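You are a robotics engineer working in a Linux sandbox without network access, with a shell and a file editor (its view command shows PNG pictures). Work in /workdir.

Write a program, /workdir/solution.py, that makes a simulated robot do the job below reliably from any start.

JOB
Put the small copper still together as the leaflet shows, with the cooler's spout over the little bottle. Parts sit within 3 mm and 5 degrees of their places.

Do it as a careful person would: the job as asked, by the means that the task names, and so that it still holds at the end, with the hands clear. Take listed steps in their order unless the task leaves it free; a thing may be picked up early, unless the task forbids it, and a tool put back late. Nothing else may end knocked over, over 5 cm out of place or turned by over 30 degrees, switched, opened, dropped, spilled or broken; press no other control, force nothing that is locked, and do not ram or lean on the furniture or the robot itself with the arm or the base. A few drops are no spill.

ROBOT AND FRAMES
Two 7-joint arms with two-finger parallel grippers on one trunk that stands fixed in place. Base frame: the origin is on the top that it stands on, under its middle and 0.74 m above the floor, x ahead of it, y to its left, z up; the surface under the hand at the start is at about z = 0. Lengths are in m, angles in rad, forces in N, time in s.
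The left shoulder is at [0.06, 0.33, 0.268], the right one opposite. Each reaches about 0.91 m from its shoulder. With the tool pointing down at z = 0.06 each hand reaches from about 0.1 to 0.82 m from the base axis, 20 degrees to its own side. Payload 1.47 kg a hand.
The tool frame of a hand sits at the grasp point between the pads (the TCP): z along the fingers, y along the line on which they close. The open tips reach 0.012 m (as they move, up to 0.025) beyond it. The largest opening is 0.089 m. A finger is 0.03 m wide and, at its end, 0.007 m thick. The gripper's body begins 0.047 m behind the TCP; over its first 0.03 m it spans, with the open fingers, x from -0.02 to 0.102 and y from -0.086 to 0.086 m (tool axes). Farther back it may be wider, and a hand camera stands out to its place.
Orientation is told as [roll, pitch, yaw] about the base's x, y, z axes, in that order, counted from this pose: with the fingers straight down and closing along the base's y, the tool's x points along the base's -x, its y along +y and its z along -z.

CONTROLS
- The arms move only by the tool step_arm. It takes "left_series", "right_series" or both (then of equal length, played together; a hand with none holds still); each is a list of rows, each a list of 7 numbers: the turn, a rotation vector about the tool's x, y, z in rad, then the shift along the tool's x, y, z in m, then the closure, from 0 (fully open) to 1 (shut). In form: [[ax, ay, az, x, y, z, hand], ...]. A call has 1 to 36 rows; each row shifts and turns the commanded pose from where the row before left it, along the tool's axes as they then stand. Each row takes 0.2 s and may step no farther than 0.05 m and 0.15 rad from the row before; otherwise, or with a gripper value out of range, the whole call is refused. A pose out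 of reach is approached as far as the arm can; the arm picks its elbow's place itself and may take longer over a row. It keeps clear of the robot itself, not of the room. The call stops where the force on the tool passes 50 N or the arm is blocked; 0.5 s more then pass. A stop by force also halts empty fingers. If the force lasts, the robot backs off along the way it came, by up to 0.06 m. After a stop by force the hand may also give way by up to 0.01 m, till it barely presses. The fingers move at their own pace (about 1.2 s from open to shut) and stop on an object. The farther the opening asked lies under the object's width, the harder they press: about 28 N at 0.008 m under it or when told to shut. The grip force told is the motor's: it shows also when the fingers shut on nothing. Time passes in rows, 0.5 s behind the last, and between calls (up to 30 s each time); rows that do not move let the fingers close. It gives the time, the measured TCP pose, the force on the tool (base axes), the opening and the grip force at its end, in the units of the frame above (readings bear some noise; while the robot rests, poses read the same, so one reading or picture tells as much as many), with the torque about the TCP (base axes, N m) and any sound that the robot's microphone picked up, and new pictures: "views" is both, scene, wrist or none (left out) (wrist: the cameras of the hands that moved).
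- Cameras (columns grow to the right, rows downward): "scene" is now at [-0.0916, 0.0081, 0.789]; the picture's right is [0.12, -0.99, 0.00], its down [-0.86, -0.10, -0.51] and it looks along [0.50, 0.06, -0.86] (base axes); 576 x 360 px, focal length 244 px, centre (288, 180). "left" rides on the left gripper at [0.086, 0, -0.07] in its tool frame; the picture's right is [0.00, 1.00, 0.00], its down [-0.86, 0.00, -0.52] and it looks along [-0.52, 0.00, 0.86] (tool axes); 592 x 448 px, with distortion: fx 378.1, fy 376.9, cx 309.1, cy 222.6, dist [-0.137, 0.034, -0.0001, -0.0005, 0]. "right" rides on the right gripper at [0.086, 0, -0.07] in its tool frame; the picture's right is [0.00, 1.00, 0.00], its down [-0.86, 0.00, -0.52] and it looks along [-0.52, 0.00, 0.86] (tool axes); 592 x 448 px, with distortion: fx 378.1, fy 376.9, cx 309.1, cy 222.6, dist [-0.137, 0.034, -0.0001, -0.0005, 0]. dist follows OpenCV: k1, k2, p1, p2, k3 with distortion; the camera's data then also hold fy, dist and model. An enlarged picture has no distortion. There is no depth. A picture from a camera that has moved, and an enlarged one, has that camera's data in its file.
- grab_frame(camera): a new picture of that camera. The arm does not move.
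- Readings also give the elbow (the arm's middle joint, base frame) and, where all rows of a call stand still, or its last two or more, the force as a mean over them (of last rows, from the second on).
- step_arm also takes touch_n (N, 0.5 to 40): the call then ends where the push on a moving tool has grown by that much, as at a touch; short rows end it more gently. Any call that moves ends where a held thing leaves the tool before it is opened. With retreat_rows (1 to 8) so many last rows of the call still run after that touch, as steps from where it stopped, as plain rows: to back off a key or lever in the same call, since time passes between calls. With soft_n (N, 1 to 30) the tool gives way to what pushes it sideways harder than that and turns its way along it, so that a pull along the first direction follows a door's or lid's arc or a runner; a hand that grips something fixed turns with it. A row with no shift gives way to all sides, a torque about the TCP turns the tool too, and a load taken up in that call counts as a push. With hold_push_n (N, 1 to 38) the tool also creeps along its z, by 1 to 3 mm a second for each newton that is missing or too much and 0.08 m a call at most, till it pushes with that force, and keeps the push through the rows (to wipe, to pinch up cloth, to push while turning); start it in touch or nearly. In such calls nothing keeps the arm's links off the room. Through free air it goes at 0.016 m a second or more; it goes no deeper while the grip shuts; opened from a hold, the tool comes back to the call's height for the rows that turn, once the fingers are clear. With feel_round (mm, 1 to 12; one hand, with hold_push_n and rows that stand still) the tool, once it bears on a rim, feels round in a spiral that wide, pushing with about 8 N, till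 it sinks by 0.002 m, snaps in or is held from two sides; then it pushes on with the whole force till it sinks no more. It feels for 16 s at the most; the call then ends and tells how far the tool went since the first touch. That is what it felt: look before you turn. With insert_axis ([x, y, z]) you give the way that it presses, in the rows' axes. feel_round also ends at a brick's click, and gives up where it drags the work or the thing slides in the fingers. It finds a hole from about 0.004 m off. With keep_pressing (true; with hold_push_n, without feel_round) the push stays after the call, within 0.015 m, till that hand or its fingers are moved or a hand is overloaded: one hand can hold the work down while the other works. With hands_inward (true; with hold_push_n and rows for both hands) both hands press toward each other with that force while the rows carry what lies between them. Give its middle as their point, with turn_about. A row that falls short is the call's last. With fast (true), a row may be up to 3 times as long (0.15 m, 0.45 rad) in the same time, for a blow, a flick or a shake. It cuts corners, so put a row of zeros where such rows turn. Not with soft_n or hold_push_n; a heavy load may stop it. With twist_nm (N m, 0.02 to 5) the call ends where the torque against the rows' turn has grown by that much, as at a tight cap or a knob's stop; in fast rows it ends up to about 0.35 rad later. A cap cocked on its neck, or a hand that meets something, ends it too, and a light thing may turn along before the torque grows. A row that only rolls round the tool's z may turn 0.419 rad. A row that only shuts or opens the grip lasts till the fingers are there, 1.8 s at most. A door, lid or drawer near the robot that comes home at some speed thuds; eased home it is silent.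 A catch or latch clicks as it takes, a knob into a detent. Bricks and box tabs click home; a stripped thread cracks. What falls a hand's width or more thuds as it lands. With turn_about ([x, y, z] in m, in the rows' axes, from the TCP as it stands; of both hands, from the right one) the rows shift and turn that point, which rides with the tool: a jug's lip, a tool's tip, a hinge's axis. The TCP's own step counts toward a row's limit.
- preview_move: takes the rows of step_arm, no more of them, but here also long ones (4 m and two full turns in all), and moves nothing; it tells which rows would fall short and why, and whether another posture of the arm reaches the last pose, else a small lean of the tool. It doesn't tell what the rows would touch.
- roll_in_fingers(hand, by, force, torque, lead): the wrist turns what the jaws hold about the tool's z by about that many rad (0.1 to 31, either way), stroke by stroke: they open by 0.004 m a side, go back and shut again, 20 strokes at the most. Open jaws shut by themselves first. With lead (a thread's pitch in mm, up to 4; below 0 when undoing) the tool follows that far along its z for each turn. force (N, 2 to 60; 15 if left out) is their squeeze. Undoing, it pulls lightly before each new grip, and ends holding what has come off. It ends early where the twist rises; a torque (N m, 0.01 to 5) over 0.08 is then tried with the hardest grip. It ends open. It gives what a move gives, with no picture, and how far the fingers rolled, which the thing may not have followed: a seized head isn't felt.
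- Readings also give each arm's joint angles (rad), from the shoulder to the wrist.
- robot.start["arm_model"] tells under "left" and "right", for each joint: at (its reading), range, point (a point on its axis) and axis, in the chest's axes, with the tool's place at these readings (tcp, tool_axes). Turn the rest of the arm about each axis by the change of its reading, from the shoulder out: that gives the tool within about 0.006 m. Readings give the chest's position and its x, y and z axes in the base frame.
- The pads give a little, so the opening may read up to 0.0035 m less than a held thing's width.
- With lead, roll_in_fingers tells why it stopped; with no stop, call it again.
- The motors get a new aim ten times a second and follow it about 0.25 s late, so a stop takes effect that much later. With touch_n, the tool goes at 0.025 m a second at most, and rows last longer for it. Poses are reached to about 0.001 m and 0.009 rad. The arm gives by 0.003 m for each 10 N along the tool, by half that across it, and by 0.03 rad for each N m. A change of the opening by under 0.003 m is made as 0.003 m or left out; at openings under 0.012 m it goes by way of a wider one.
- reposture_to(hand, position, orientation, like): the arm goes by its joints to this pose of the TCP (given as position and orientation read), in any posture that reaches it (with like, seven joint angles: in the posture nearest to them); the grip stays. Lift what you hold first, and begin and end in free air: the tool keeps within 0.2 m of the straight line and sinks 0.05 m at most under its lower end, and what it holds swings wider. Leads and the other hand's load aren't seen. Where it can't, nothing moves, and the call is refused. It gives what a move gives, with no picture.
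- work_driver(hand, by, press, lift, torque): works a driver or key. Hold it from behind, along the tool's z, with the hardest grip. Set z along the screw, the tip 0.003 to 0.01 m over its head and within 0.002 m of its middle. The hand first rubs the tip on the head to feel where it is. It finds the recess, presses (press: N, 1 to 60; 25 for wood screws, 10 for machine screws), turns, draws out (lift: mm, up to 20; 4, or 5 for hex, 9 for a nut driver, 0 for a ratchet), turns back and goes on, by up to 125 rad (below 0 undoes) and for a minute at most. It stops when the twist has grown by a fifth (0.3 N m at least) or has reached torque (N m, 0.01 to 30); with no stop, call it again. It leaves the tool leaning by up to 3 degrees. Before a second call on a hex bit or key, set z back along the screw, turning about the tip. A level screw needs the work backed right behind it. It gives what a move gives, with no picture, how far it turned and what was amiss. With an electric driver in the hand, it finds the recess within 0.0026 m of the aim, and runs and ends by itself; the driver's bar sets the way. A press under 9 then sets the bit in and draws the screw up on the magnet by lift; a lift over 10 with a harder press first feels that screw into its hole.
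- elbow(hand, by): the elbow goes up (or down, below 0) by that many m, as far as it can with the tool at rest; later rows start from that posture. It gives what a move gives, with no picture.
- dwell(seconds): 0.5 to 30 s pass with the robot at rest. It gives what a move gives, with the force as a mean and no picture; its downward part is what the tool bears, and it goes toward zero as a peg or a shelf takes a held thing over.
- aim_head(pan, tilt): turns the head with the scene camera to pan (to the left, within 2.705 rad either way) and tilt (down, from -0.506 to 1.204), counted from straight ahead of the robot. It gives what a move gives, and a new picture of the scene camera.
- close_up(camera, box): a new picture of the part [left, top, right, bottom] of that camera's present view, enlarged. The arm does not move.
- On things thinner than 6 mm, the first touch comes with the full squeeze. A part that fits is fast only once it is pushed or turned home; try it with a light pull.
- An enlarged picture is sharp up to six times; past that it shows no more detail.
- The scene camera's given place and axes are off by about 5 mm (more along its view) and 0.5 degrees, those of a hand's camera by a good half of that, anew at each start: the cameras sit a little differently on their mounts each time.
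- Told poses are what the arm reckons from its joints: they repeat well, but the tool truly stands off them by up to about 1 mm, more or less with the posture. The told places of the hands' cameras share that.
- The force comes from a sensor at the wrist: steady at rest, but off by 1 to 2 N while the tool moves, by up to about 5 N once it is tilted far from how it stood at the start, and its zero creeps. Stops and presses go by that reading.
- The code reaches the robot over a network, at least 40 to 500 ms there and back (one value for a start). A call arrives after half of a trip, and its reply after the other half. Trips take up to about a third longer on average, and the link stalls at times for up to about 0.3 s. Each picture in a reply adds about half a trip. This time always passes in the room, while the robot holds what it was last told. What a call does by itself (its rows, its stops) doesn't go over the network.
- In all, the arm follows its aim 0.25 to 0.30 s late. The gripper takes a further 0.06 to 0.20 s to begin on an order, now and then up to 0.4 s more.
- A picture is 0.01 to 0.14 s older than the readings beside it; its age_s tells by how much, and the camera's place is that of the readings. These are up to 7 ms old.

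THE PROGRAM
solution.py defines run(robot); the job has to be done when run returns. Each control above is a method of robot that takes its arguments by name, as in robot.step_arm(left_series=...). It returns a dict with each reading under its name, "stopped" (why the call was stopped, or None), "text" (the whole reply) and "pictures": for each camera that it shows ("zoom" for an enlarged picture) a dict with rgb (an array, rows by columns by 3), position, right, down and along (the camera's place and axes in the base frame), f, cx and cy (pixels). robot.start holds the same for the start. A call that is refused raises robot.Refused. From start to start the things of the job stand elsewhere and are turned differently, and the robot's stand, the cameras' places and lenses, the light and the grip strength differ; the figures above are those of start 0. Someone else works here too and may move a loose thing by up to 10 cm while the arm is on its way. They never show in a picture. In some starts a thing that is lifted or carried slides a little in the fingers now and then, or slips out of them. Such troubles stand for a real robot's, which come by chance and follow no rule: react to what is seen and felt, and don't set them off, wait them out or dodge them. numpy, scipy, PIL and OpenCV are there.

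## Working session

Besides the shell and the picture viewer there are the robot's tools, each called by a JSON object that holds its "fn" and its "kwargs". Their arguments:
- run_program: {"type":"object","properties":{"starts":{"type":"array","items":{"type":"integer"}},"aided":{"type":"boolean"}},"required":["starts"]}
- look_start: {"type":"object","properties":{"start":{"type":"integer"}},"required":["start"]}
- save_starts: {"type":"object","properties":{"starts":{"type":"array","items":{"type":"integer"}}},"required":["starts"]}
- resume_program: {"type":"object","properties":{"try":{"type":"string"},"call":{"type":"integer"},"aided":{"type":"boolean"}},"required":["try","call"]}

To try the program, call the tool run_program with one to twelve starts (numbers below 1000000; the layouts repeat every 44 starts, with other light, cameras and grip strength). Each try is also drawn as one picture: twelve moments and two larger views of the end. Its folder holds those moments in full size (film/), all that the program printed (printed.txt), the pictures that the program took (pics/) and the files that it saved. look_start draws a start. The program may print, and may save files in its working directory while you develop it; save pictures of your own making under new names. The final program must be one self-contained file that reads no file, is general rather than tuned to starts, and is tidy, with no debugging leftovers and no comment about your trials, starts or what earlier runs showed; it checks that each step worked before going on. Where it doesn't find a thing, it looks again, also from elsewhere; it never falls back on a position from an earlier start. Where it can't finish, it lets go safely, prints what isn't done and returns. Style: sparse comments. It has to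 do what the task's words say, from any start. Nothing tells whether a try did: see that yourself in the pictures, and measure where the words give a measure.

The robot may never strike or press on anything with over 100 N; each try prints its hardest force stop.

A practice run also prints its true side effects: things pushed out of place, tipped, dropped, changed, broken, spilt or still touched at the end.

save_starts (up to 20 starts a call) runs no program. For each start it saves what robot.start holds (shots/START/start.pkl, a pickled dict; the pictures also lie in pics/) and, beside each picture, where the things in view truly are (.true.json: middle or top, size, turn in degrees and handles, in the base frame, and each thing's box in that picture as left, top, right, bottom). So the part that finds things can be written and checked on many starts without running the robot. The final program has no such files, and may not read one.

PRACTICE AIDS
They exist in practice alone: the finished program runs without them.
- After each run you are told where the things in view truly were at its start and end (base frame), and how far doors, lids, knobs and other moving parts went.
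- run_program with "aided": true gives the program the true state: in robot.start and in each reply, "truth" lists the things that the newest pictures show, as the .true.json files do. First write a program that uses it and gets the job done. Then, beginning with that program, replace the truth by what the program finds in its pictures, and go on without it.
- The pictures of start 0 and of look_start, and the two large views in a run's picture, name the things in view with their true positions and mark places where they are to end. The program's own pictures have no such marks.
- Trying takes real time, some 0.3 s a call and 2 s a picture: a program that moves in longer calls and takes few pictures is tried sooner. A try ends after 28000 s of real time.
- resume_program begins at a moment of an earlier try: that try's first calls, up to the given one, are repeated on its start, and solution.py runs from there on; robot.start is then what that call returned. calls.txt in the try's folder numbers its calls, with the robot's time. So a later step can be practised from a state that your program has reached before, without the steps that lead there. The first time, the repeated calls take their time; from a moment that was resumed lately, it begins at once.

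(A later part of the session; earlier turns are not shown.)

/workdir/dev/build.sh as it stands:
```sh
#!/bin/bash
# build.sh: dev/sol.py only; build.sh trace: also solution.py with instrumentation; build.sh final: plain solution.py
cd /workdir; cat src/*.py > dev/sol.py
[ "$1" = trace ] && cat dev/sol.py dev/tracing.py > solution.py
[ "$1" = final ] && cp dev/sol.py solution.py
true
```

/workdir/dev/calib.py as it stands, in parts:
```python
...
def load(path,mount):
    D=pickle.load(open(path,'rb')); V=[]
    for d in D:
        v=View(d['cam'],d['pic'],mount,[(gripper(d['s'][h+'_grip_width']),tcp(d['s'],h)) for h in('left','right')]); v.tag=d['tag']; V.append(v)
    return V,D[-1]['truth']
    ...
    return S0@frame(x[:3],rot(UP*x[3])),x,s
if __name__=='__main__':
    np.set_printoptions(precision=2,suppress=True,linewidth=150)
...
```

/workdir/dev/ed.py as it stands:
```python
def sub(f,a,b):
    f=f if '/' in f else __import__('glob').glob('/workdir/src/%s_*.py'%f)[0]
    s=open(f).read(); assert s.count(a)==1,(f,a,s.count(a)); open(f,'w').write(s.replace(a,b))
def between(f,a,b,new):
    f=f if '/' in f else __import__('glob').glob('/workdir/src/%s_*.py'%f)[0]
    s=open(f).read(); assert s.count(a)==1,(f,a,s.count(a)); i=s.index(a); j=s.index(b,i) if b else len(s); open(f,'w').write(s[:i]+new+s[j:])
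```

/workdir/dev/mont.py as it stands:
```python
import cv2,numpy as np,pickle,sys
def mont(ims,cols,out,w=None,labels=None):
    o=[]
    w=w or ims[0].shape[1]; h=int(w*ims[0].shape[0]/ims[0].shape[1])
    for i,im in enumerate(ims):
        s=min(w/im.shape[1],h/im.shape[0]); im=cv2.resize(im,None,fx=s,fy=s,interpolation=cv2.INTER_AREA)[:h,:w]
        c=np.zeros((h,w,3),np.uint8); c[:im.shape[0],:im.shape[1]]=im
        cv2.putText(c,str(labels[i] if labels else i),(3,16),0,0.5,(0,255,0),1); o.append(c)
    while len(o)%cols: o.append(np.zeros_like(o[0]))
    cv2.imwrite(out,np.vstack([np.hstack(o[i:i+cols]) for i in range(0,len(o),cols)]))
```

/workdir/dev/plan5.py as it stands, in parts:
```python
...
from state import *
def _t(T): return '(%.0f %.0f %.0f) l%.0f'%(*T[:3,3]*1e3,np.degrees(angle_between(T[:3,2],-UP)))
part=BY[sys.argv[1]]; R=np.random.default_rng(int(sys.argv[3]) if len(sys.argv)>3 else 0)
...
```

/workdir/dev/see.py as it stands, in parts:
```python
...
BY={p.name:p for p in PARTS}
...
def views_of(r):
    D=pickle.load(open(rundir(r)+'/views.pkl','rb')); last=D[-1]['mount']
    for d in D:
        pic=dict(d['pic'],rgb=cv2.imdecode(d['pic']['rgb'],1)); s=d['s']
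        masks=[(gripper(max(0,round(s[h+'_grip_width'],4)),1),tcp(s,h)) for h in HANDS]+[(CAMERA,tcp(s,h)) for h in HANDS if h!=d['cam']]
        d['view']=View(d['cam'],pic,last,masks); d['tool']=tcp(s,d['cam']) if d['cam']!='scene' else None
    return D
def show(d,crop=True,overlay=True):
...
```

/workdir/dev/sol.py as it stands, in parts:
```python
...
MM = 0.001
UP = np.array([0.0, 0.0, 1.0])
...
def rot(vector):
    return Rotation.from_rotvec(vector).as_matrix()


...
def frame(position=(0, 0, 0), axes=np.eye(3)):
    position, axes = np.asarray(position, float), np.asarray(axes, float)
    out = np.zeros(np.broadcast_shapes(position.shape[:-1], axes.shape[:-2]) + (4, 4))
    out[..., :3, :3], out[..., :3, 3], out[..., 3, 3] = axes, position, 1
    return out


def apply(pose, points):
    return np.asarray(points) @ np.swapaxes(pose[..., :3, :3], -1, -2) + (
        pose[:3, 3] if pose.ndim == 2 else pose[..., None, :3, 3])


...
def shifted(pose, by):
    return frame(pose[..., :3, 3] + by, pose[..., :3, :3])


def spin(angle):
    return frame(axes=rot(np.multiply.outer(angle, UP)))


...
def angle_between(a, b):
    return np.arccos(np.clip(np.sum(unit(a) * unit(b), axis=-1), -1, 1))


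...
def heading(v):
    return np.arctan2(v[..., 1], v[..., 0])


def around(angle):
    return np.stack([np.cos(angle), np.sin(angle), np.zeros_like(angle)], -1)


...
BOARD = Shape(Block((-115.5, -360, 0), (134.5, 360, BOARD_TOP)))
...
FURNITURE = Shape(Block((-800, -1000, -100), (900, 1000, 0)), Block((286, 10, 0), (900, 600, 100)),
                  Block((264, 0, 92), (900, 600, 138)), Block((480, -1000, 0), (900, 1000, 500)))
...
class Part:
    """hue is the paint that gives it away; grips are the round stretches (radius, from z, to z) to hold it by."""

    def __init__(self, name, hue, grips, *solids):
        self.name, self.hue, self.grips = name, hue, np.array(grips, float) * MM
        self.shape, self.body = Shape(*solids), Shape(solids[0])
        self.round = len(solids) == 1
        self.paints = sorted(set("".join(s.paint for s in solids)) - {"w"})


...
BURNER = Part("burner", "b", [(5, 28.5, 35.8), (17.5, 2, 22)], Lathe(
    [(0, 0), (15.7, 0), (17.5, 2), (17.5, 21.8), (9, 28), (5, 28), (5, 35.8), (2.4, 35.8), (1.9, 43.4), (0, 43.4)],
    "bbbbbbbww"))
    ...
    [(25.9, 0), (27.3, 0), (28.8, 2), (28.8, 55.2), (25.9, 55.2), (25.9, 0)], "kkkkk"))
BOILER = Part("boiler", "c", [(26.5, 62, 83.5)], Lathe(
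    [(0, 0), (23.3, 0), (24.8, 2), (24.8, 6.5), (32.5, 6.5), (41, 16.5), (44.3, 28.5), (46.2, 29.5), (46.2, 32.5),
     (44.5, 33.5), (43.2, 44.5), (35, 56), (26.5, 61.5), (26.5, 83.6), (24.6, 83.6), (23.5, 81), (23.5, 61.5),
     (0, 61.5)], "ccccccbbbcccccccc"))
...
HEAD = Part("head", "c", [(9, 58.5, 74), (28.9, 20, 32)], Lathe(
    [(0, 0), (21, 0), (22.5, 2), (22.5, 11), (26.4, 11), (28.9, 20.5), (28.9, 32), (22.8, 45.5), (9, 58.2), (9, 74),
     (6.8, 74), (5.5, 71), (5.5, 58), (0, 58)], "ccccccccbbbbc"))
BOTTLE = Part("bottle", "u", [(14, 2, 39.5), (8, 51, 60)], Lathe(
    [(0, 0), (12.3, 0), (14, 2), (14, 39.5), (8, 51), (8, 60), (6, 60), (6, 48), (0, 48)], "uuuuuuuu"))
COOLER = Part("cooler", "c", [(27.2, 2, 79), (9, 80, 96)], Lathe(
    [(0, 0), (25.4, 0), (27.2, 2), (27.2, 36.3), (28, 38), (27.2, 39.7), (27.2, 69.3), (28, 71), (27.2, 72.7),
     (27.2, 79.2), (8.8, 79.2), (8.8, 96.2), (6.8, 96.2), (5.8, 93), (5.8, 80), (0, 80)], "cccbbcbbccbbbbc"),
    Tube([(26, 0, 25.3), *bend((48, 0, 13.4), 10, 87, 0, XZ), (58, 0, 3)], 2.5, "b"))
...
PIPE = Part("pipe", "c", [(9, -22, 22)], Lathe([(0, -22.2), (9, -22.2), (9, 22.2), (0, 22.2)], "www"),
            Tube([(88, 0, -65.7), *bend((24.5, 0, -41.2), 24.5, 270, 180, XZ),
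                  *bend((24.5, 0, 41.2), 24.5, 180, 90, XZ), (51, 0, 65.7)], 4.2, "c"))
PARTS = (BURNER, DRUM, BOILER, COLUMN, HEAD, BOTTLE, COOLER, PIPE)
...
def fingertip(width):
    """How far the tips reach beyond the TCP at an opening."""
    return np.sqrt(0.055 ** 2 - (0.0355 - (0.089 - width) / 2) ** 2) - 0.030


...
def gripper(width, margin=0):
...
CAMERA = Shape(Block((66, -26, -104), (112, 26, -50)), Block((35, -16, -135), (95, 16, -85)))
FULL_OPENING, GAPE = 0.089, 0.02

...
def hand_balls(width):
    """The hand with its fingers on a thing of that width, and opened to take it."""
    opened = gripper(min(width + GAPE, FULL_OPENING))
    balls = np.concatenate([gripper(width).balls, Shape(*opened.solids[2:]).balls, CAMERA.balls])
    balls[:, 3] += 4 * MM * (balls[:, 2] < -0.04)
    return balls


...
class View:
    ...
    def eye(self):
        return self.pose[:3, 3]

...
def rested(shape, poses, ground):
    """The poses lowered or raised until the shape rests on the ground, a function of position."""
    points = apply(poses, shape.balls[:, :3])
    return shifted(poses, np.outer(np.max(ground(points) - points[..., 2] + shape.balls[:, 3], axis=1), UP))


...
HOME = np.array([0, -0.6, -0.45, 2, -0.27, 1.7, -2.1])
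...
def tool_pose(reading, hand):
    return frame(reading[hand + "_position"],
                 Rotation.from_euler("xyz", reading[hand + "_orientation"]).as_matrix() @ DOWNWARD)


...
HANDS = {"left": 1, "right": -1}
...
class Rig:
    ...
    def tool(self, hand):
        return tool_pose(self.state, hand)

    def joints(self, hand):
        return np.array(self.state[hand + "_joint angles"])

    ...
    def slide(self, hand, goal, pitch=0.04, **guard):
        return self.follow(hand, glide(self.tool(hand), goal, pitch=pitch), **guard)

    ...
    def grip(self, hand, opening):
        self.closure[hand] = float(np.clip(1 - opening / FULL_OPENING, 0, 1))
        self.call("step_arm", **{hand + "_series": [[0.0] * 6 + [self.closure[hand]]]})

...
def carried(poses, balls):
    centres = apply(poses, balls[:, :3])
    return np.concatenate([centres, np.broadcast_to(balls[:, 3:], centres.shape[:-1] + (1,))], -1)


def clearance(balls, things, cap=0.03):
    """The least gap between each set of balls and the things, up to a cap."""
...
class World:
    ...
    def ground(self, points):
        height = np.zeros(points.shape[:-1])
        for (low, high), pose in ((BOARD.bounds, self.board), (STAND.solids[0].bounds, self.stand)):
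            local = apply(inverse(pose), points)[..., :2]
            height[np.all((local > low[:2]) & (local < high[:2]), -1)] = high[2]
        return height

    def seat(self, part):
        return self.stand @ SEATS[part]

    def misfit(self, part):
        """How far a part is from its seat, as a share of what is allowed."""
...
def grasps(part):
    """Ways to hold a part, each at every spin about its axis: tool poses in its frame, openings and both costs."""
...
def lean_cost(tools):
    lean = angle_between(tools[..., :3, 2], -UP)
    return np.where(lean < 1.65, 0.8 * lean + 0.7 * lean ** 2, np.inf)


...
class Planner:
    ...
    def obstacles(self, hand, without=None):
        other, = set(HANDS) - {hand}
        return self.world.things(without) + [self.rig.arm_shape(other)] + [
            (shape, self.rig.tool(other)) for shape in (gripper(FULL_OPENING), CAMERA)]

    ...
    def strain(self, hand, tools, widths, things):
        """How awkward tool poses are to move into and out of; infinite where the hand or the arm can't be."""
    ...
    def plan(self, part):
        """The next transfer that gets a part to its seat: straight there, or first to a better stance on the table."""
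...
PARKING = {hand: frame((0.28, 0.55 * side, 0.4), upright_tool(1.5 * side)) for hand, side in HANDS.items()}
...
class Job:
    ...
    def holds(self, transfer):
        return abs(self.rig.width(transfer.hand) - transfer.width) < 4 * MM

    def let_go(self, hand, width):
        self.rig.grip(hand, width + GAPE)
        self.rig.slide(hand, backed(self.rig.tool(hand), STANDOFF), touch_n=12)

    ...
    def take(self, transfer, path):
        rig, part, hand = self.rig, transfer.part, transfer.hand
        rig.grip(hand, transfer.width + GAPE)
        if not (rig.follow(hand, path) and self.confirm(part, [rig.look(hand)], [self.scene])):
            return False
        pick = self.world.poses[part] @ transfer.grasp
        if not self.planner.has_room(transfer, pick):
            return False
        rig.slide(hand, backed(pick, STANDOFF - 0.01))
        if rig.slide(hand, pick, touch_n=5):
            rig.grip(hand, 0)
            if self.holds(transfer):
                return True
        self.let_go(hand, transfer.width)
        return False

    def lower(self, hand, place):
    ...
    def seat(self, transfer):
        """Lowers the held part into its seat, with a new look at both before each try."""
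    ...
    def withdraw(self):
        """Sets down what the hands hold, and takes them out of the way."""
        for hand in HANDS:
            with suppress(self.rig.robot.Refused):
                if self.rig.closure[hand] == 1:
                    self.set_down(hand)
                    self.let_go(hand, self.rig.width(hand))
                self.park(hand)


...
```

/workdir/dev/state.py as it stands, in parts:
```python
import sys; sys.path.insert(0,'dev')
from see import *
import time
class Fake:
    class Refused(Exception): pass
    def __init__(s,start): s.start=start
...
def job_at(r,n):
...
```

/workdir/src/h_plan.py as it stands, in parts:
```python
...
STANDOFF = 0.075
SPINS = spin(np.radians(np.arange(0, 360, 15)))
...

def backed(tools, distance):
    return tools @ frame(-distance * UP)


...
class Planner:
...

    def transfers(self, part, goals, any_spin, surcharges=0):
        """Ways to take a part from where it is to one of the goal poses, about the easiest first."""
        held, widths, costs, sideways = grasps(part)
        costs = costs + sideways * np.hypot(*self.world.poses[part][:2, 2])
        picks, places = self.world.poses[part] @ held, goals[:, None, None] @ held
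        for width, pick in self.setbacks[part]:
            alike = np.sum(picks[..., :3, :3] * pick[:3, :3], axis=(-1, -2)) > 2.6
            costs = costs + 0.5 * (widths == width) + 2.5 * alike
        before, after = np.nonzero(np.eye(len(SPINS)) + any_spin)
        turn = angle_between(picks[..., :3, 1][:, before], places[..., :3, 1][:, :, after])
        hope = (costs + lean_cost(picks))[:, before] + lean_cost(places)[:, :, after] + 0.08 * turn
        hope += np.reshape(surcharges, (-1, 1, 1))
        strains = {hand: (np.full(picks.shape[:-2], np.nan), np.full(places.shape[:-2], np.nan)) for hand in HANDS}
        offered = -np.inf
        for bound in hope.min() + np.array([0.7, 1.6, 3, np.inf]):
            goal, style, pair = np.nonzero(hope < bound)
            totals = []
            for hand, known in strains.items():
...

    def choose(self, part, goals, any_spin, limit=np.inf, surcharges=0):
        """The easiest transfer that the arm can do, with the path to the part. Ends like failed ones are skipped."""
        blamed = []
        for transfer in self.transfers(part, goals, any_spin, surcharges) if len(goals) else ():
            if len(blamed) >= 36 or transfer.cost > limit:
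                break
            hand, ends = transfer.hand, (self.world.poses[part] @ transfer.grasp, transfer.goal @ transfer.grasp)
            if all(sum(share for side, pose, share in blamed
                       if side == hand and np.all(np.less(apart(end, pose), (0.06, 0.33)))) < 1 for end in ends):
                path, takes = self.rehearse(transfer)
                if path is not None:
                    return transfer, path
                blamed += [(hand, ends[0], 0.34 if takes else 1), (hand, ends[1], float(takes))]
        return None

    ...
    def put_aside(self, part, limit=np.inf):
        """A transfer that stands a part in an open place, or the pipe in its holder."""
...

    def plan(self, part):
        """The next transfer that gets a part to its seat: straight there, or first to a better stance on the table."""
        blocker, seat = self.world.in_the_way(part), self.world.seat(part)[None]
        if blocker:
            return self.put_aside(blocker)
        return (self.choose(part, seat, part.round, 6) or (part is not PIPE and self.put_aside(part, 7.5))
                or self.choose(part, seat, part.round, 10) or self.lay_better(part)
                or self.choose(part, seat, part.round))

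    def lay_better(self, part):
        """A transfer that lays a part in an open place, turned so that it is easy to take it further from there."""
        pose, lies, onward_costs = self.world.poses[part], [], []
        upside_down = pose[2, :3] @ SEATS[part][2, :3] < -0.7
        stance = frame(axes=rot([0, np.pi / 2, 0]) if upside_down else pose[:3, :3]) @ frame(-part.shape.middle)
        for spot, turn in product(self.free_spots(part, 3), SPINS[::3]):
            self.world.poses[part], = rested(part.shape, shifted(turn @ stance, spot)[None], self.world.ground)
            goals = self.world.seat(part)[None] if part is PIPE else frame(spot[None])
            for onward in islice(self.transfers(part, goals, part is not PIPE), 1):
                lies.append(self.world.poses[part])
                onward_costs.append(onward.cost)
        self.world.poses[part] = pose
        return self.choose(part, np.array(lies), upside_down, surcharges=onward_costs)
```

```bash
cd /workdir && cat > dev/plan6.py <<'EOF'
# random drops along the way to the seat, rolled until something stops them. plan6.py parts count seed [full]
import sys,os; sys.path.insert(0,'dev')
from state import *
import sol
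def _t(T): return '(%.0f %.0f %.0f) l%.0f'%(*T[:3,3]*1e3,np.degrees(angle_between(T[:3,2],-UP)))
RUNS=['018:10','018:18','018:1','018:2','018:11','021:7','021:9','021:13','021:14','021:17','021:20','021:22','021:23','020:3','020:6','020:21','020:24','020:39']
def base(r):
    f='/tmp/base_%s.pkl'%r.replace(':','_')
    if not os.path.exists(f):
        job,D=job_at(r,9); w=job.world
        pickle.dump((w.stand,w.board,w.leaflet,{p.name:x for p,x in w.poses.items()},D[9]['s']),open(f,'wb'))
    stand,board,leaf,poses,s=pickle.load(open(f,'rb'))
    job=Job(Fake(pickle.load(open('/workdir/shots/%s/start.pkl'%r.split(':')[1],'rb')))); w=job.world
    w.stand,w.board,w.leaflet,w.poses=stand,board,leaf,{BY[k]:v for k,v in poses.items()}; job.rig.state.update(s)
    for h in HANDS: job.rig.state[h+'_position']=PARKING[h][:3,3]; job.rig.state[h+'_joint angles']=job.rig.arms[h].solve(PARKING[h][None],HOME,10)[0][0]; job.rig.state[h+'_orientation']=[0,0,1.5*HANDS[h]]
    return job
def case(part,k,seed):
    R=np.random.default_rng([seed,k,PARTS.index(part)]); r=RUNS[R.integers(len(RUNS))]; job=base(r); w=job.world
    for p in PARTS[:PARTS.index(part)]: w.poses[p]=w.seat(p)
    a,b=w.poses.get(part,w.seat(part))[:3,3],w.seat(part)[:3,3]
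    things=[t for t in w.things(part) if t[0] not in (FURNITURE,BOARD)]
    def lay(spot,axes):
        pose=rested(part.shape,(frame(spot,axes)@frame(-part.shape.middle))[None],w.ground)[0]; bb=carried(pose,part.shape.balls)
        low=bb[bb[:,2]-bb[:,3]<(bb[:,2]-bb[:,3]).min()+0.012]
        return pose,np.ptp(w.ground(low[:,:3]))==0 and (bb[:,2]-bb[:,3]).min()<w.ground(spot[None])[0]+1e-3 and clearance(bb,things)>0.0005
    while True:
        spot=(a+(b-a)*R.uniform()**2+R.normal(0,0.04,3))*[1,1,0]; yaw=R.uniform(0,7)
        if part is PIPE: axes=rot(yaw*UP)@rot([0,np.pi/2,0])@rot(R.choice([-1.52,1.52])*UP)
        else: axes=rot(yaw*UP)@rot([0,{HEAD:1.9,BOILER:1.9}.get(part,np.pi/2) if R.uniform()<.88 or part in(HEAD,COOLER,BURNER,BOTTLE) else np.pi,0])@rot(R.uniform(0,7)*UP*(part is not COOLER)+1.57*UP)
        pose,ok=lay(spot,axes)
        if ok: break
    for _ in range(int(R.uniform(0,40)) if part not in(PIPE,COOLER) else 0):
        spot=spot+0.002*around(yaw+np.pi/2); nxt,ok=lay(spot,axes)
        if not ok: break
        pose=nxt
    w.poses[part]=pose; return job,r
def solve(job,part):
    P,w,out=job.planner,job.world,[]
    for i in range(6):
        pl=P.plan(part)
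        if not pl: return out+['NONE']
        tr=pl[0]; out.append('%s%s w%.0f c%.1f'%(tr.hand[0],'' if tr.part is part else ' '+tr.part.name,tr.width*1e3,tr.cost)); w.poses[tr.part]=tr.goal
        if w.misfit(part)<1: return out+['OK']
    return out+['LOOP']
if __name__=='__main__':
    if 'full' not in sys.argv: Planner.rehearse=lambda s,t:(1,True)
    for name in sys.argv[1].split(','):
        part=BY[name]; good=0; T=time.time()
        ks=[int(x) for x in sys.argv[2][1:].split(',')] if sys.argv[2][0]=='k' else range(int(sys.argv[2]))
        for k in ks:
            job,r=case(part,k,int(sys.argv[3])); pose=job.world.poses[part]; t0=time.time(); out=solve(job,part); good+=out[-1]=='OK'
            if out[-1]!='OK' or '-v' in sys.argv: print(name,k,r,(apply(pose,part.shape.middle)*1e3).round(),'tilt %.0f to %.0f'%(np.degrees(angle_between(pose[:3,2],UP)),np.degrees(heading(pose[:3,2]))),'%.0fs'%(time.time()-t0),*out,sep=' | ',flush=True)
        print('==',name,good,'of',len(ks),'%.0fs'%(time.time()-T),flush=True)
EOF
export OMP_NUM_THREADS=1 OPENBLAS_NUM_THREADS=1
python3 - <<'EOF'
import sys; sys.path.insert(0,'dev')
from plan6 import *
for r in RUNS: j=base(r); print(r,len(j.world.poses),end='; ')
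EOF
(timeout 550 python3 dev/plan6.py burner,drum,boiler,column 12 0 > /tmp/m1.txt 2>&1 &) ; timeout 550 python3 dev/plan6.py bottle,head,cooler,pipe 12 0 > /tmp/m2.txt 2>&1; cat /tmp/m1.txt /tmp/m2.txt
```

```text
018:10 8; 018:18 8; 018:1 8; 018:2 8; 018:11 8; 021:7 8; 021:9 8; 021:13 8; 021:14 8; 021:17 8; 021:20 8; 021:22 8; 021:23 8; 020:3 8; 020:6 8; 020:21 8; 020:24 8; 020:39 8; bottle | 2 | 021:14 | [250. -67.  25.] | tilt 90 to -18 | 47s | NONE
bottle | 7 | 018:2 | [ 175. -189.   14.] | tilt 90 to -101 | 43s | NONE
== bottle 10 of 12 230s
== head 12 of 12 121s
== cooler 12 of 12 33s
pipe | 5 | 018:10 | [ 358. -269.   18.] | tilt 90 to -72 | 21s | NONE
pipe | 6 | 021:20 | [376. -98.  18.] | tilt 90 to 24 | 26s | NONE
pipe | 8 | 020:21 | [ 359. -199.   18.] | tilt 90 to 118 | 18s | NONE
== pipe 9 of 12 113s
```

```bash
cd /workdir && sleep 45; cat /tmp/m1.txt; ps aux | grep plan6 | head -3; grep -n "def draw" -A25 dev/calib.py | head -60
```

```text
== burner 12 of 12 512s
agent     8312  0.0  0.0   4320  2584 ?        S    16:28   0:00 grep plan6
11:def draw(v,items,others=(),scale=1):
12-    im=v.rgb[:,:,::-1].copy()
13-    if scale!=1: im=cv2.resize(im,None,fx=scale,fy=scale,interpolation=cv2.INTER_CUBIC)
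14-    for sh,pose in items:
15-        p,_=visible_edges(v,sh,pose,[o for o in list(items)+list(others) if o[0] is not sh],300)
16-        for u in (v.project(apply(pose,p))+0.5)*scale-0.5: cv2.circle(im,tuple(int(x) for x in u*16),int(12*min(scale,1.5)),(0,255,0),-1,cv2.LINE_AA,4)
17-    return im
18-def calib(V,S0,shapes):
19-    cams=['left','right','scene']
20-    def sights(x):
21-        m={c:nudge(x[4+6*i:]) for i,c in enumerate(cams)}
22-        P=S0@frame(x[:3],rot(UP*x[3])); out=[]
23-        for v in V:
24-            w=copy.copy(v); w.mount=m
25-            for sh in shapes: out.append((w,sh,P,[(o,P) for o in (sol.STAND,sol.HOLDER) if o is not sh]))
26-        return out
27-    sp=np.array([2*MM,2*MM,.3*MM,.005]+([2*MM]*3+[.004]*3)*2+[4*MM]*3+[.007]*3)
28-    pr=np.array([.05,.05,.3*MM,.1]+([3*MM]*3+[.006]*3)*2+[6*MM]*3+[.01]*3)
29-    x,s=align(sights,sp,[.012,.006,.003,.0015,.001],pr)
30-    for i,c in enumerate(cams): V[0].mount[c]=nudge(x[4+6*i:])
31-    return S0@frame(x[:3],rot(UP*x[3])),x,s
32-if __name__=='__main__':
33-    np.set_printoptions(precision=2,suppress=True,linewidth=150)
34-    for st in (0,19,34):
35-        mount={c:np.eye(4) for c in('left','right','scene')}
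36-        V,T=load(f'runs/009_start{st}/data.pkl',mount)
```

```bash
cd /workdir && cat > dev/plan7.py <<'EOF'
import sys; sys.path.insert(0,'dev')
from plan6 import *
def _t(T): return '(%.0f %.0f %.0f) lean %.0f to %.0f cam %.0f'%(*T[:3,3]*1e3,np.degrees(angle_between(T[:3,2],-UP)),np.degrees(heading(-T[:3,2])),np.degrees(heading(T[:3,0])))
part=BY[sys.argv[1]]
for k in sys.argv[2].split(','):
    job,r=case(part,int(k),int(sys.argv[3])); P,w=job.planner,job.world
    print('case',k,r,'stand',w.stand[:2,3]*1e3,'x axis',w.poses[part][:3,0],'y',w.poses[part][:3,1],'z',w.poses[part][:3,2])
    held,widths,costs,side=grasps(part); held=held.reshape(-1,4,4); picks=w.poses[part]@held; widths=widths.ravel(); c=(costs+side).ravel()+lean_cost(picks)
    ok=np.isfinite(c); held,picks,widths,c=held[ok],picks[ok],widths[ok],c[ok]
    for h in HANDS:
        th=P.obstacles(h,part)
        g=sum((clearance(carried(picks[widths==x],hand_balls(x)),th)>0.0015).sum() for x in np.unique(widths))
        s=P.strain(h,picks,widths,th); f=np.isfinite(s); pl=w.seat(part)@held[f]; s2=P.strain(h,pl,widths[f],th)+lean_cost(pl) if f.any() else np.zeros(0)
        print(h,'hand ok',g,'arm ok',f.sum(),'place ok',np.isfinite(s2).sum())
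        for j in np.argsort((s+c)[f])[:2]: print('  ',widths[f][j],'%.1f %.1f %.1f'%(c[f][j],s[f][j],s2[j]),_t(picks[f][j]),'->',_t(pl[j]))
EOF
export OMP_NUM_THREADS=1; python3 dev/plan7.py pipe 5,6,8 0; python3 dev/plan7.py bottle 2,7 0
```

```text
case 5 018:10 stand [354.2  15.7] x axis [-1.  -0.3 -0.1] y [ 0.  0. -1.] z [ 0.3 -1.   0. ]
left hand ok 0 arm ok 0 place ok 0
right hand ok 0 arm ok 0 place ok 0
case 6 021:20 stand [305.5  65.6] x axis [ 0.4 -0.9 -0.1] y [-0.  0. -1.] z [0.9 0.4 0. ]
left hand ok 0 arm ok 0 place ok 0
right hand ok 0 arm ok 0 place ok 0
case 8 020:21 stand [355.6  14.3] x axis [-0.9 -0.5 -0.1] y [-0. -0.  1.] z [-0.5  0.9  0. ]
left hand ok 0 arm ok 0 place ok 0
right hand ok 0 arm ok 0 place ok 0
case 2 021:14 stand [305.1  64.6] x axis [-0.2 -0.6  0.8] y [-0.3 -0.8 -0.6] z [ 0.9 -0.3  0. ]
left hand ok 0 arm ok 0 place ok 0
right hand ok 0 arm ok 0 place ok 0
case 7 018:2 stand [305.4  14.7] x axis [ 0.1 -0.  -1. ] y [ 1.  -0.2  0.1] z [-0.2 -1.   0. ]
left hand ok 5 arm ok 0 place ok 0
right hand ok 5 arm ok 0 place ok 0
```

```bash
cd /workdir && cat > dev/plan8.py <<'EOF'
# share of drops with no feasible pick, by gape
import sys; sys.path.insert(0,'dev')
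from plan6 import *
def picks_ok(job,part):
    P,w=job.planner,job.world
    held,widths,costs,side=grasps(part); picks=w.poses[part]@held.reshape(-1,4,4); widths=widths.ravel(); c=(costs+side).ravel()+lean_cost(picks)
    ok=np.isfinite(c)&(lean_cost(picks)<3); picks,widths=picks[ok],widths[ok]
    for h in HANDS:
        if np.isfinite(P.strain(h,picks,widths,P.obstacles(h,part))).any(): return True
    return False
for name in sys.argv[1].split(','):
    part=BY[name]; ks=list(range(int(sys.argv[2]))); t=time.time(); out=[]
    for gape in (0.02,0.012,0.008,-1):
        sol.GAPE=abs(gape) if gape>0 else 0.008; hand_balls.cache_clear(); bad=[]
        for k in ks:
            job,r=case(part,k,0)
            if gape<0: job.world.poses={p:x for p,x in job.world.poses.items() if p is part or job.world.misfit(p)<2 or p is PIPE}
            if not picks_ok(job,part): bad.append(k)
        ks=bad; out.append(len(bad))
    print(name,out,ks,'%.0fs'%(time.time()-t),flush=True)
EOF
export OMP_NUM_THREADS=1 OPENBLAS_NUM_THREADS=1
(timeout 570 python3 dev/plan8.py burner,drum,boiler,column 60 > /tmp/m1.txt 2>&1 &) ; timeout 570 python3 dev/plan8.py bottle,head,cooler,pipe 60 > /tmp/m2.txt 2>&1; sleep 20; cat /tmp/m1.txt /tmp/m2.txt
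```

```text
Still running in the background as job /tmp/bash_jobs.1000/3391d559bdd6 (pid 8345).
```

```bash
cat /tmp/m1.txt /tmp/m2.txt
```

```text
burner [3, 1, 1, 0] [] 109s
drum [0, 0, 0, 0] [] 107s
boiler [7, 7, 6, 5] [2, 11, 18, 21, 25] 55s
column [0, 0, 0, 0] [] 119s
bottle [9, 5, 2, 2] [52, 54] 206s
head [2, 2, 2, 1] [54] 186s
cooler [0, 0, 0, 0] [] 141s
```

```bash
cd /workdir && python3 - <<'EOF'
import sys; sys.path.insert(0,'dev')
from ed import *
sub('b',"FULL_OPENING, GAPE = 0.089, 0.02","FULL_OPENING, GAPE = 0.089, 0.008")
sub('b','[(26.5, 62, 83.5)]','[(26.5, 62, 83.5), (24.8, 0, 6.5)]')
EOF
bash dev/build.sh; export OMP_NUM_THREADS=1 OPENBLAS_NUM_THREADS=1; sed -i 's/(0.02,0.012,0.008,-1)/(0.008,-1)/' dev/plan8.py
(timeout 500 python3 dev/plan8.py pipe,boiler 60 > /tmp/m1.txt 2>&1 &) ; python3 /tmp/p23.py | grep -v inf;  timeout 300 python3 dev/plan6.py boiler k2,11,18,21,25 0 -v; cat /tmp/m1.txt
```

```text
4560
left [np.int64(0), np.int64(4)]
0
right [np.int64(0), np.int64(4)]
0
False
boiler | 2 | 018:1 | [444.  -5.  54.] | tilt 180 to 138 | 7s | l w50 c10.7 | l w53 c5.4 | OK
boiler | 11 | 021:9 | [315. 253.  54.] | tilt 180 to -11 | 6s | l w50 c10.8 | l w53 c5.4 | OK
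boiler | 18 | 018:1 | [598. 107.  42.] | tilt 109 to -67 | 8s | l w50 c21.1 | l w53 c6.4 | l w53 c1.2 | OK
boiler | 21 | 021:20 | [578. 239.  42.] | tilt 109 to -91 | 7s | NONE
boiler | 25 | 018:1 | [462.  24.  54.] | tilt 180 to -78 | 7s | l w50 c10.7 | l w53 c5.4 | OK
== boiler 4 of 5 35s
```

```bash
cd /workdir && cat /tmp/m1.txt; python3 - <<'EOF'
import sys; sys.path.insert(0,'dev')
from state import *
for part in (BOTTLE,PIPE):
  held,widths,costs,side=grasps(part)
  for g,w,c in zip(held[:,0],widths[:,0],costs.min(1)):
    sl=np.degrees(angle_between(g[:3,2],-UP))
    if 70<sl<100 and g[0,2]>0: 
        tip=g[:3,3]+fingertip(w)*g[:3,2]; print(part.name,'%.0f w%.0f tip'%(sl,w*1e3),tip*1e3,'c%.1f'%c,end=' | ')
  print()
EOF
```

```text
bottle 90 w28 tip [13.  0. 26.] c0.7 | bottle 90 w28 tip [13.  0. 34.] c0.8 | bottle 90 w28 tip [13.  0. 18.] c0.6 | bottle 90 w28 tip [ 8.  0. 26.] c0.8 | bottle 90 w28 tip [ 8.  0. 34.] c0.9 | bottle 90 w28 tip [ 8.  0. 18.] c0.8 | bottle 90 w28 tip [ 4.  0. 30.] c1.4 | bottle 90 w28 tip [ 4.  0. 22.] c1.3 | bottle 90 w28 tip [ 4.  0. 38.] c1.5 | bottle 75 w28 tip [12.6  0.  20.6] c0.6 | bottle 75 w28 tip [12.6  0.  28.6] c0.7 | bottle 75 w28 tip [12.6  0.  12.6] c0.6 | bottle 75 w28 tip [ 7.7  0.  21.9] c0.7 | bottle 75 w28 tip [ 7.7  0.  29.9] c0.8 | bottle 75 w28 tip [ 7.7  0.  13.9] c0.7 | bottle 75 w28 tip [ 3.9  0.  23. ] c0.9 | bottle 75 w28 tip [ 3.9  0.  31. ] c1.1 | bottle 75 w28 tip [ 3.9  0.  15. ] c1.0 | bottle 90 w16 tip [13.  0. 65.] c1.4 | bottle 90 w16 tip [ 8.  0. 63.] c1.5 | bottle 75 w16 tip [12.6  0.  61.6] c1.4 | bottle 75 w16 tip [ 7.7  0.  62.9] c1.6 | 
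pipe 90 w18 tip [13.  0.  0.] c0.6 | pipe 90 w18 tip [13.  0.  8.] c0.6 | pipe 90 w18 tip [13.  0. -8.] c0.6 | pipe 90 w18 tip [8. 0. 0.] c0.8 | pipe 90 w18 tip [ 8.  0. -8.] c0.8 | pipe 90 w18 tip [8. 0. 8.] c0.8 | pipe 90 w18 tip [4. 0. 0.] c1.3 | pipe 90 w18 tip [ 4.  0. -8.] c1.3 | pipe 90 w18 tip [  4.   0. -16.] c1.4 | pipe 75 w18 tip [12.6  0.  -3.4] c0.6 | pipe 75 w18 tip [12.6  0.   4.6] c0.6 | pipe 75 w18 tip [ 12.6   0.  -11.4] c0.6 | pipe 75 w18 tip [ 7.7  0.  -2.1] c0.7 | pipe 75 w18 tip [  7.7   0.  -10.1] c0.7 | pipe 75 w18 tip [7.7 0.  5.9] c0.7 | pipe 75 w18 tip [ 3.9  0.  -1. ] c0.9 | pipe 75 w18 tip [ 3.9  0.  -9. ] c1.0 | pipe 75 w18 tip [3.9 0.  7. ] c1.0 | pipe 75 w18 tip [ 1.9  0.  -4.5] c1.2 | pipe 75 w18 tip [1.9 0.  3.5] c1.3 | pipe 75 w18 tip [  1.9   0.  -12.5] c1.3 | 
```

```bash
cd /workdir && cat > /tmp/p24.py <<'EOF'
exec(open('/tmp/p23.py').read().split('for h in HANDS:\n    th')[0])
th=P.obstacles('left',BOTTLE); names={id(x):n for n,x in globals().items() if isinstance(x,Shape)}; names.update({id(p.shape):p.name for p in PARTS})
m=(widths==0.028)&(lean_cost(picks)<1.0); pk=picks[m]
G=np.array([clearance(carried(pk,hand_balls(0.028)),[t]) for t in th]).T
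for j in np.argsort(-G.min(1))[:10]: print(_t(pk[j]),*['%s %.1f'%(names.get(id(t[0]),'?'),g*1e3) for t,g in zip(th,G[j]) if g<0.006])
print(w.board[:3,3], w.poses[BOTTLE][:3,3])
EOF
python3 /tmp/p24.py; cat /tmp/m1.txt
```

```text
4560
(168 -223 35) lean 13 to -178 cam -88 BOARD 2.6
(168 -223 35) lean 13 to -178 cam 92 BOARD 2.6
(168 -231 35) lean 13 to -178 cam 92 TRUNK 2.4 BOARD 2.6
(168 -231 35) lean 13 to -178 cam -88 TRUNK 2.4 BOARD 2.6
(163 -224 33) lean 28 to -178 cam 92 FURNITURE 1.0
(168 -227 35) lean 32 to 113 cam -95 FURNITURE 3.6 BOARD -0.1
(168 -219 35) lean 32 to 113 cam -95 FURNITURE 3.6 BOARD -0.1
(168 -235 35) lean 32 to 113 cam -95 FURNITURE 3.6 BOARD -0.1
(168 -235 35) lean 32 to 113 cam 85 FURNITURE 3.6 BOARD -0.1
(168 -219 35) lean 32 to 113 cam 85 FURNITURE 3.6 BOARD -0.1
[ 0.3  0.1 -0. ] [ 0.2 -0.2  0. ]
pipe [8, 8] [6, 12, 13, 20, 26, 48, 52, 57] 123s
```

```bash
cd /workdir && python3 - <<'EOF'
import sys; sys.path.insert(0,'dev')
from ed import *
sub('b','''    """hue is the paint that gives it away; grips are the round stretches (radius, from z, to z) to hold it by."""

    def __init__(self, name, hue, grips, *solids):
        self.name, self.hue, self.grips = name, hue, np.array(grips, float) * MM
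''','''    """hue is the paint that gives it away; grips are the round stretches (radius, from z, to z) to hold it by, and
    spans (x, from z, to z) the places where the fingers can close along its z instead."""

    def __init__(self, name, hue, grips, *solids, spans=()):
        self.name, self.hue, self.grips, self.spans = name, hue, np.array(grips) * MM, np.array(spans) * MM
''')
sub('b','''"ccccccccbbbbc"))''','''"ccccccccbbbbc"), spans=[(0, 0, 74)])''')
sub('b','''"uuuuuuuu"))''','''"uuuuuuuu"),
    spans=[(0, 0, 60)])''')
sub('b','''(51, 0, 65.7)], 4.2, "c"))''','''(51, 0, 65.7)], 4.2, "c"),
            spans=[(38, 61.5, 69.9), (38, -69.9, -61.5), (55, -69.9, -61.5)])''')
sub('h','''def backed(tools, distance):''','''def crosswise_grasps(part):
    """Like grasps, but closing along the part's z. They serve only to get a lying part out of a tight place."""
    found = []
    for (x, low, high), depth in product(part.spans, (0.005, 0.002, 0)):
        width = round(high - low, 4)
        poses = backed(frame([x, 0, (low + high) / 2]) @ SPINS @ frame(axes=rot([np.pi / 2, 0, 0])),
                       fingertip(width) - depth)
        poses = np.array([poses, poses @ spin(np.pi)])
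        gaps = clearance(carried(poses, np.concatenate([gripper(width).balls, CAMERA.balls])), [(part.shape, np.eye(4))])
        found += [(tools, [width] * len(SPINS), np.where(gap > -0.5 * MM, 3 - 400 * depth, np.inf), 0 * gap)
                  for tools, gap in zip(poses, gaps)]
    return tuple(map(np.array, zip(*found)))


def backed(tools, distance):''')
sub('h','''    def transfers(self, part, goals, any_spin, surcharges=0):''','''    def transfers(self, part, goals, any_spin, surcharges=0, ways=grasps):''')
sub('h',"held, widths, costs, sideways = grasps(part)","held, widths, costs, sideways = ways(part)")
sub('h',"""            alike = np.sum(picks[..., :3, :3] * pick[:3, :3], axis=(-1, -2)) > 2.6
            costs = costs + 0.5 * (widths == width) + 2.5 * alike
""","""            alike = np.sum(picks[..., :3, :3] * pick[:3, :3], axis=(-1, -2)) > 2.6
            near = np.linalg.norm(picks[..., :3, 3] - pick[:3, 3], axis=-1) < 0.04
            costs = costs + near * (0.5 * (widths == width) + 2.5 * alike)
""")
sub('h',"def choose(self, part, goals, any_spin, limit=np.inf, surcharges=0):","def choose(self, part, goals, any_spin, limit=np.inf, **options):")
sub('h',"self.transfers(part, goals, any_spin, surcharges) if len","self.transfers(part, goals, any_spin, **options) if len")
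sub('h',"""        return self.choose(part, np.array(lies), upside_down, surcharges=onward_costs)
""","""        lies = np.array(lies)
        return (self.choose(part, lies, upside_down, surcharges=onward_costs) or len(part.spans) and
                self.choose(part, lies, upside_down, surcharges=onward_costs, ways=crosswise_grasps))

    def make_room(self, part):
        \"\"\"A transfer that takes away the loose part that stands closest to this one.\"\"\"
        balls = carried(self.world.poses[part], part.shape.balls)
        gaps = {other: clearance(balls, [(other.shape, pose)], 0.1) for other, pose in self.world.poses.items()
                if other not in (part, PIPE) and self.world.misfit(other) > 3}
        nearest = min(gaps, key=gaps.get, default=None)
        return nearest and gaps[nearest] < 0.08 and self.put_aside(nearest)
""")
sub('h',"or self.choose(part, seat, part.round))","or self.choose(part, seat, part.round) or self.make_room(part))")
sub('h','''    def transfers(self''','''    def opening(self, transfer, tool):
        """How wide the fingers may open on the way to a pose or back from it."""
        tools, things = backed(tool, np.linspace(0, STANDOFF, 4)[:, None]), self.obstacles(transfer.hand, transfer.part)
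        for width in np.minimum(transfer.width + GAPE * np.array([2.5, 1.7]), FULL_OPENING):
            if clearance(carried(tools, gripper(width).balls), things).min() > 3 * MM:
                return width
        return transfer.width + GAPE

    def transfers(self''')
sub('i',"""    def let_go(self, hand, width):
        self.rig.grip(hand, width + GAPE)
""","""    def let_go(self, hand, opening):
        self.rig.grip(hand, opening)
""")
sub('i',"""        rig.slide(hand, backed(pick, STANDOFF - 0.01))
""","""        opening = self.planner.opening(transfer, pick)
        rig.grip(hand, opening)
        rig.slide(hand, backed(pick, STANDOFF - 0.01))
""")
sub('i',"""        self.let_go(hand, transfer.width)
        return False
""","""        self.let_go(hand, opening)
        return False
""")
sub('i',"""        self.let_go(hand, transfer.width)
        view =""","""        self.let_go(hand, self.planner.opening(transfer, rig.tool(hand)))
        view =""")
sub('i',"self.let_go(hand, self.rig.width(hand))","self.let_go(hand, self.rig.width(hand) + 2 * GAPE)")
sub('i',"""        if self.holds(transfer):
            middle""","""        if self.holds(transfer) and abs(transfer.grasp[2, 1]) < 0.5:
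            middle""")
EOF
grep -n "def backed" -A2 src/h_plan.py; bash dev/build.sh; awk 'length>120{print FILENAME": "FNR}' src/*.py; export OMP_NUM_THREADS=1 OPENBLAS_NUM_THREADS=1; sed -i 's/^for h in HANDS:$/for h in []:/' /tmp/p23.py
(timeout 400 python3 dev/plan6.py pipe k5,6,8,12,13,20,26,48,52,57 0 -v full > /tmp/m1.txt 2>&1 &) ; python3 /tmp/p23.py | tail -5; timeout 300 python3 dev/plan6.py bottle k2,7,52,54 0 -v full; cat /tmp/m1.txt
```

```text
78:def backed(tools, distance):
79-    return tools @ frame(-distance * UP)
80-
src/h_plan.py: 72
4560
 73 l w54 c1.6 (279 -246 71) lean 15 to 90 cam -90 -> (275 -156 71) lean 15 to 90 cam -90 OK
True
bottle | 2 | 021:14 | [250. -67.  25.] | tilt 90 to -18 | 54s | l w16 c12.7 | l w28 c4.2 | l w28 c2.2 | OK
bottle | 7 | 018:2 | [ 175. -189.   14.] | tilt 90 to -101 | 44s | l w16 c14.2 | l w28 c4.2 | l w28 c1.6 | OK
pipe | 5 | 018:10 | [ 358. -269.   18.] | tilt 90 to -72 | 29s | l w18 c11.6 | l w18 c6.7 | OK
pipe | 6 | 021:20 | [376. -98.  18.] | tilt 90 to 24 | 29s | l w8 c10.8 | l w18 c6.5 | OK
pipe | 8 | 020:21 | [ 359. -199.   18.] | tilt 90 to 118 | 5s | r w18 c6.9 | OK
pipe | 12 | 020:39 | [ 317. -136.   18.] | tilt 90 to 96 | 28s | l w8 c12.6 | l w18 c8.8 | OK
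pipe | 13 | 018:18 | [369. -24.  18.] | tilt 90 to 4 | 25s | l w8 c10.3 | l w18 c6.4 | OK
pipe | 20 | 020:6 | [411.   4.  18.] | tilt 90 to -155 | 23s | l w8 c11.9 | l w18 c6.7 | OK
pipe | 26 | 020:24 | [371. -89.  18.] | tilt 90 to 98 | 26s | l w8 c13.4 | r w18 c8.5 | OK
pipe | 48 | 020:39 | [369. -81.  18.] | tilt 90 to -173 | 27s | l w8 c12.7 | l w18 c8.8 | OK
pipe | 52 | 021:17 | [ 318. -304.   18.] | tilt 90 to -79 | 25s | l w8 c11.5 | l w18 c6.7 | OK
pipe | 57 | 018:18 | [359.  51.  18.] | tilt 90 to -147 | 23s | l w8 c11.1 | l w18 c6.4 | OK
== pipe 10 of 10 242s
```

```bash
cd /workdir && cat > /tmp/p25.py <<'EOF'
exec(open('/tmp/p23.py').read().split('for h in []')[0])
th=P.obstacles('left',BOTTLE); names={id(x):n for n,x in globals().items() if isinstance(x,Shape)}; names.update({id(p.shape):p.name for p in PARTS})
held,widths,costs,side=crosswise_grasps(BOTTLE); pk=(w.poses[BOTTLE]@held).reshape(-1,4,4); m=(lean_cost(pk)<1.5)&np.isfinite(costs.ravel()); print(np.isfinite(costs).sum(),costs.size); pk=pk[m]
G=np.array([np.min([clearance(carried(backed(pk,d),hand_balls(0.06)),[t]) for d in (0,.037,.075)],0) for t in th]).T
s=P.strain('left',pk,np.full(len(pk),.06),th)
for j in np.argsort(-G.min(1))[:10]: print(_t(pk[j]),s[j],*['%s %.1f'%(names.get(id(t[0]),'?'),g*1e3) for t,g in zip(th,G[j]) if g<0.006])
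w.poses[COOLER]=shifted(w.poses[COOLER],[0.012,0.09,0]); t=time.time(); r=P.plan(BOTTLE); print(r and (r[0].part.name,r[0].width,r[0].cost),time.time()-t)
EOF
export OMP_NUM_THREADS=1; python3 /tmp/p25.py
```

```text
4560
144 144
(174 -231 33) lean 2 to 2 cam -178 inf TRUNK 1.9 BOARD 1.0 ? 0.3
(179 -231 34) lean 17 to 2 cam -178 inf BOARD -0.4
(174 -231 35) lean 2 to 2 cam -178 inf TRUNK 1.9 BOARD 2.7 ? -0.6
(178 -231 30) lean 17 to 2 cam -178 inf BOARD -0.6
(174 -231 30) lean 2 to 2 cam -178 inf TRUNK 1.9 BOARD -0.8 ? 1.7
(179 -231 33) lean 17 to 2 cam -178 inf BOARD -0.8
(184 -231 32) lean 32 to 2 cam -178 inf BOARD -1.9 cooler -12.0
(183 -231 30) lean 32 to 2 cam -178 inf FURNITURE 5.8 BOARD -1.0 cooler -13.6
(174 -231 35) lean 2 to 2 cam 2 inf BOARD 2.7 cooler -15.3
(174 -231 33) lean 2 to 2 cam 2 inf BOARD 1.0 cooler -15.6
('bottle', np.float64(0.06), np.float64(8.8803478256458)) 44.7758903503418
```

```bash
cd /workdir && python3 - <<'EOF'
import sys; sys.path.insert(0,'dev')
from ed import *
sub('h','''        gaps = clearance(carried(poses, np.concatenate([gripper(width).balls, CAMERA.balls])), [(part.shape, np.eye(4))])
''','''        gaps = clearance(carried(poses, gripper(width).balls), [(part.shape, np.eye(4))])
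''')
EOF
bash dev/build.sh; grep -nE "search|cooler" runs/021_start13/log.txt | sed -n '9,22p' | sed -E 's/ +/ /g' | cut -c1-200
```

```text
225:1010 208 refine #69 cooler sup 0.45 0.42 (380.4 -197.4 12.0) tilt 0.0 to -176 moved [-0.6 0.9 -0. ] mm [-0. 0. 0.4] deg |err [0.2 1.8 0.1] tilt 0 yaw -91.0
241:1053 222 refine #70 cooler sup 0.21 0.23 (381.5 -196.9 49.1) tilt 0.2 to 126 moved [ 0.5 0.3 -7.3] mm [-0.2 -0.2 -8.6] deg |err [-1.7 2.8 37.1] tilt 0 yaw -95.0
242:1053 222 PUT cooler False misfit inf lost
255:1120 243 search ['cooler'] views [72, 73, 74, 75, 76, 77, 78, 79, 80]
256:1131 243 found cooler (383.5 -197.5 12.0) tilt 0.0 to -108 score 0.78 |err [0.4 1.1 0.1] tilt 0 yaw -95.0
258:1151 243 PLAN cooler 20s r w18 c2.4 pick (384 -197 116) lean 0 to -108 cam 114 place (376 45 226) lean 0 to -180 cam 120
261:1161 246 refine #81 cooler sup 0.48 0.43 (383.7 -196.6 12.0) tilt 0.0 to -97 moved [0.2 0.8 0. ] mm [-0. -0. 0.6] deg |err [0.5 1.8 0.1] tilt 0 yaw -95.0
275:1201 257 PUT cooler False misfit inf lost
287:1276 277 search ['cooler'] views [83, 84, 85, 86, 87, 88, 89, 90, 91]
288:1284 277 found cooler (367.1 7.1 67.4) tilt 115.2 to -88 score 0.49 |err [ 29.8 -17.5 -10.2] tilt 65 yaw -134.0
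290:1304 277 PLAN cooler 20s l w54 c7.5 pick (365 -38 61) lean 43 to -111 cam -83 place (365 398 56) lean 75 to 105 cam -75 STAGING cooler
293:1316 280 refine #92 cooler sup 0.35 0.25 (367.9 7.5 66.9) tilt 112.6 to -89 moved [ 0.7 0.4 -0.5] mm [-2.7 1.6 0.1] deg |err [ 29.9 -18.4 -9.3] tilt 65 yaw -134.0
299:1347 287 gauge #93 cooler sup 0.37 in tool [ 2.8 -0. 14.9] mm [-0.4 17.8 0.3] deg |err [22.4 26. 1.4] tilt 113 yaw 133.0
308:1385 296 refine #95 cooler sup 0.03 0.02 (369.2 386.8 12.0) tilt 0.0 to -53 moved [-0.4 0.4 -1.4] mm [0.2 0.5 0.2] deg |err [ 62.4 -40.2 3.1] tilt 90 yaw -156.0
```

```bash
cd /workdir && python3 - <<'EOF'
import sys; sys.path.insert(0,'dev')
from see import *
D=views_of('021:13'); P=[f for f in D[92]['fits']][0][2]
ims=[]
for n in (83,84,85,86,89,92):
    d=D[n]; d['fits']=[('x','cooler',P,P,0)]; ims.append(show(d))
mont(ims,3,'/tmp/a.png',440,[83,84,85,86,89,92]); print(D[92]['truth']['copper cooler'])
EOF
```

```text
Traceback (most recent call last):
  File "<stdin>", line 7, in <module>
  File "/workdir/dev/mont.py", line 6, in mont
    s=min(w/im.shape[1],h/im.shape[0]); im=cv2.resize(im,None,fx=s,fy=s,interpolation=cv2.INTER_AREA)[:h,:w]
                        ~^~~~~~~~~~~~
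ZeroDivisionError: division by zero
```

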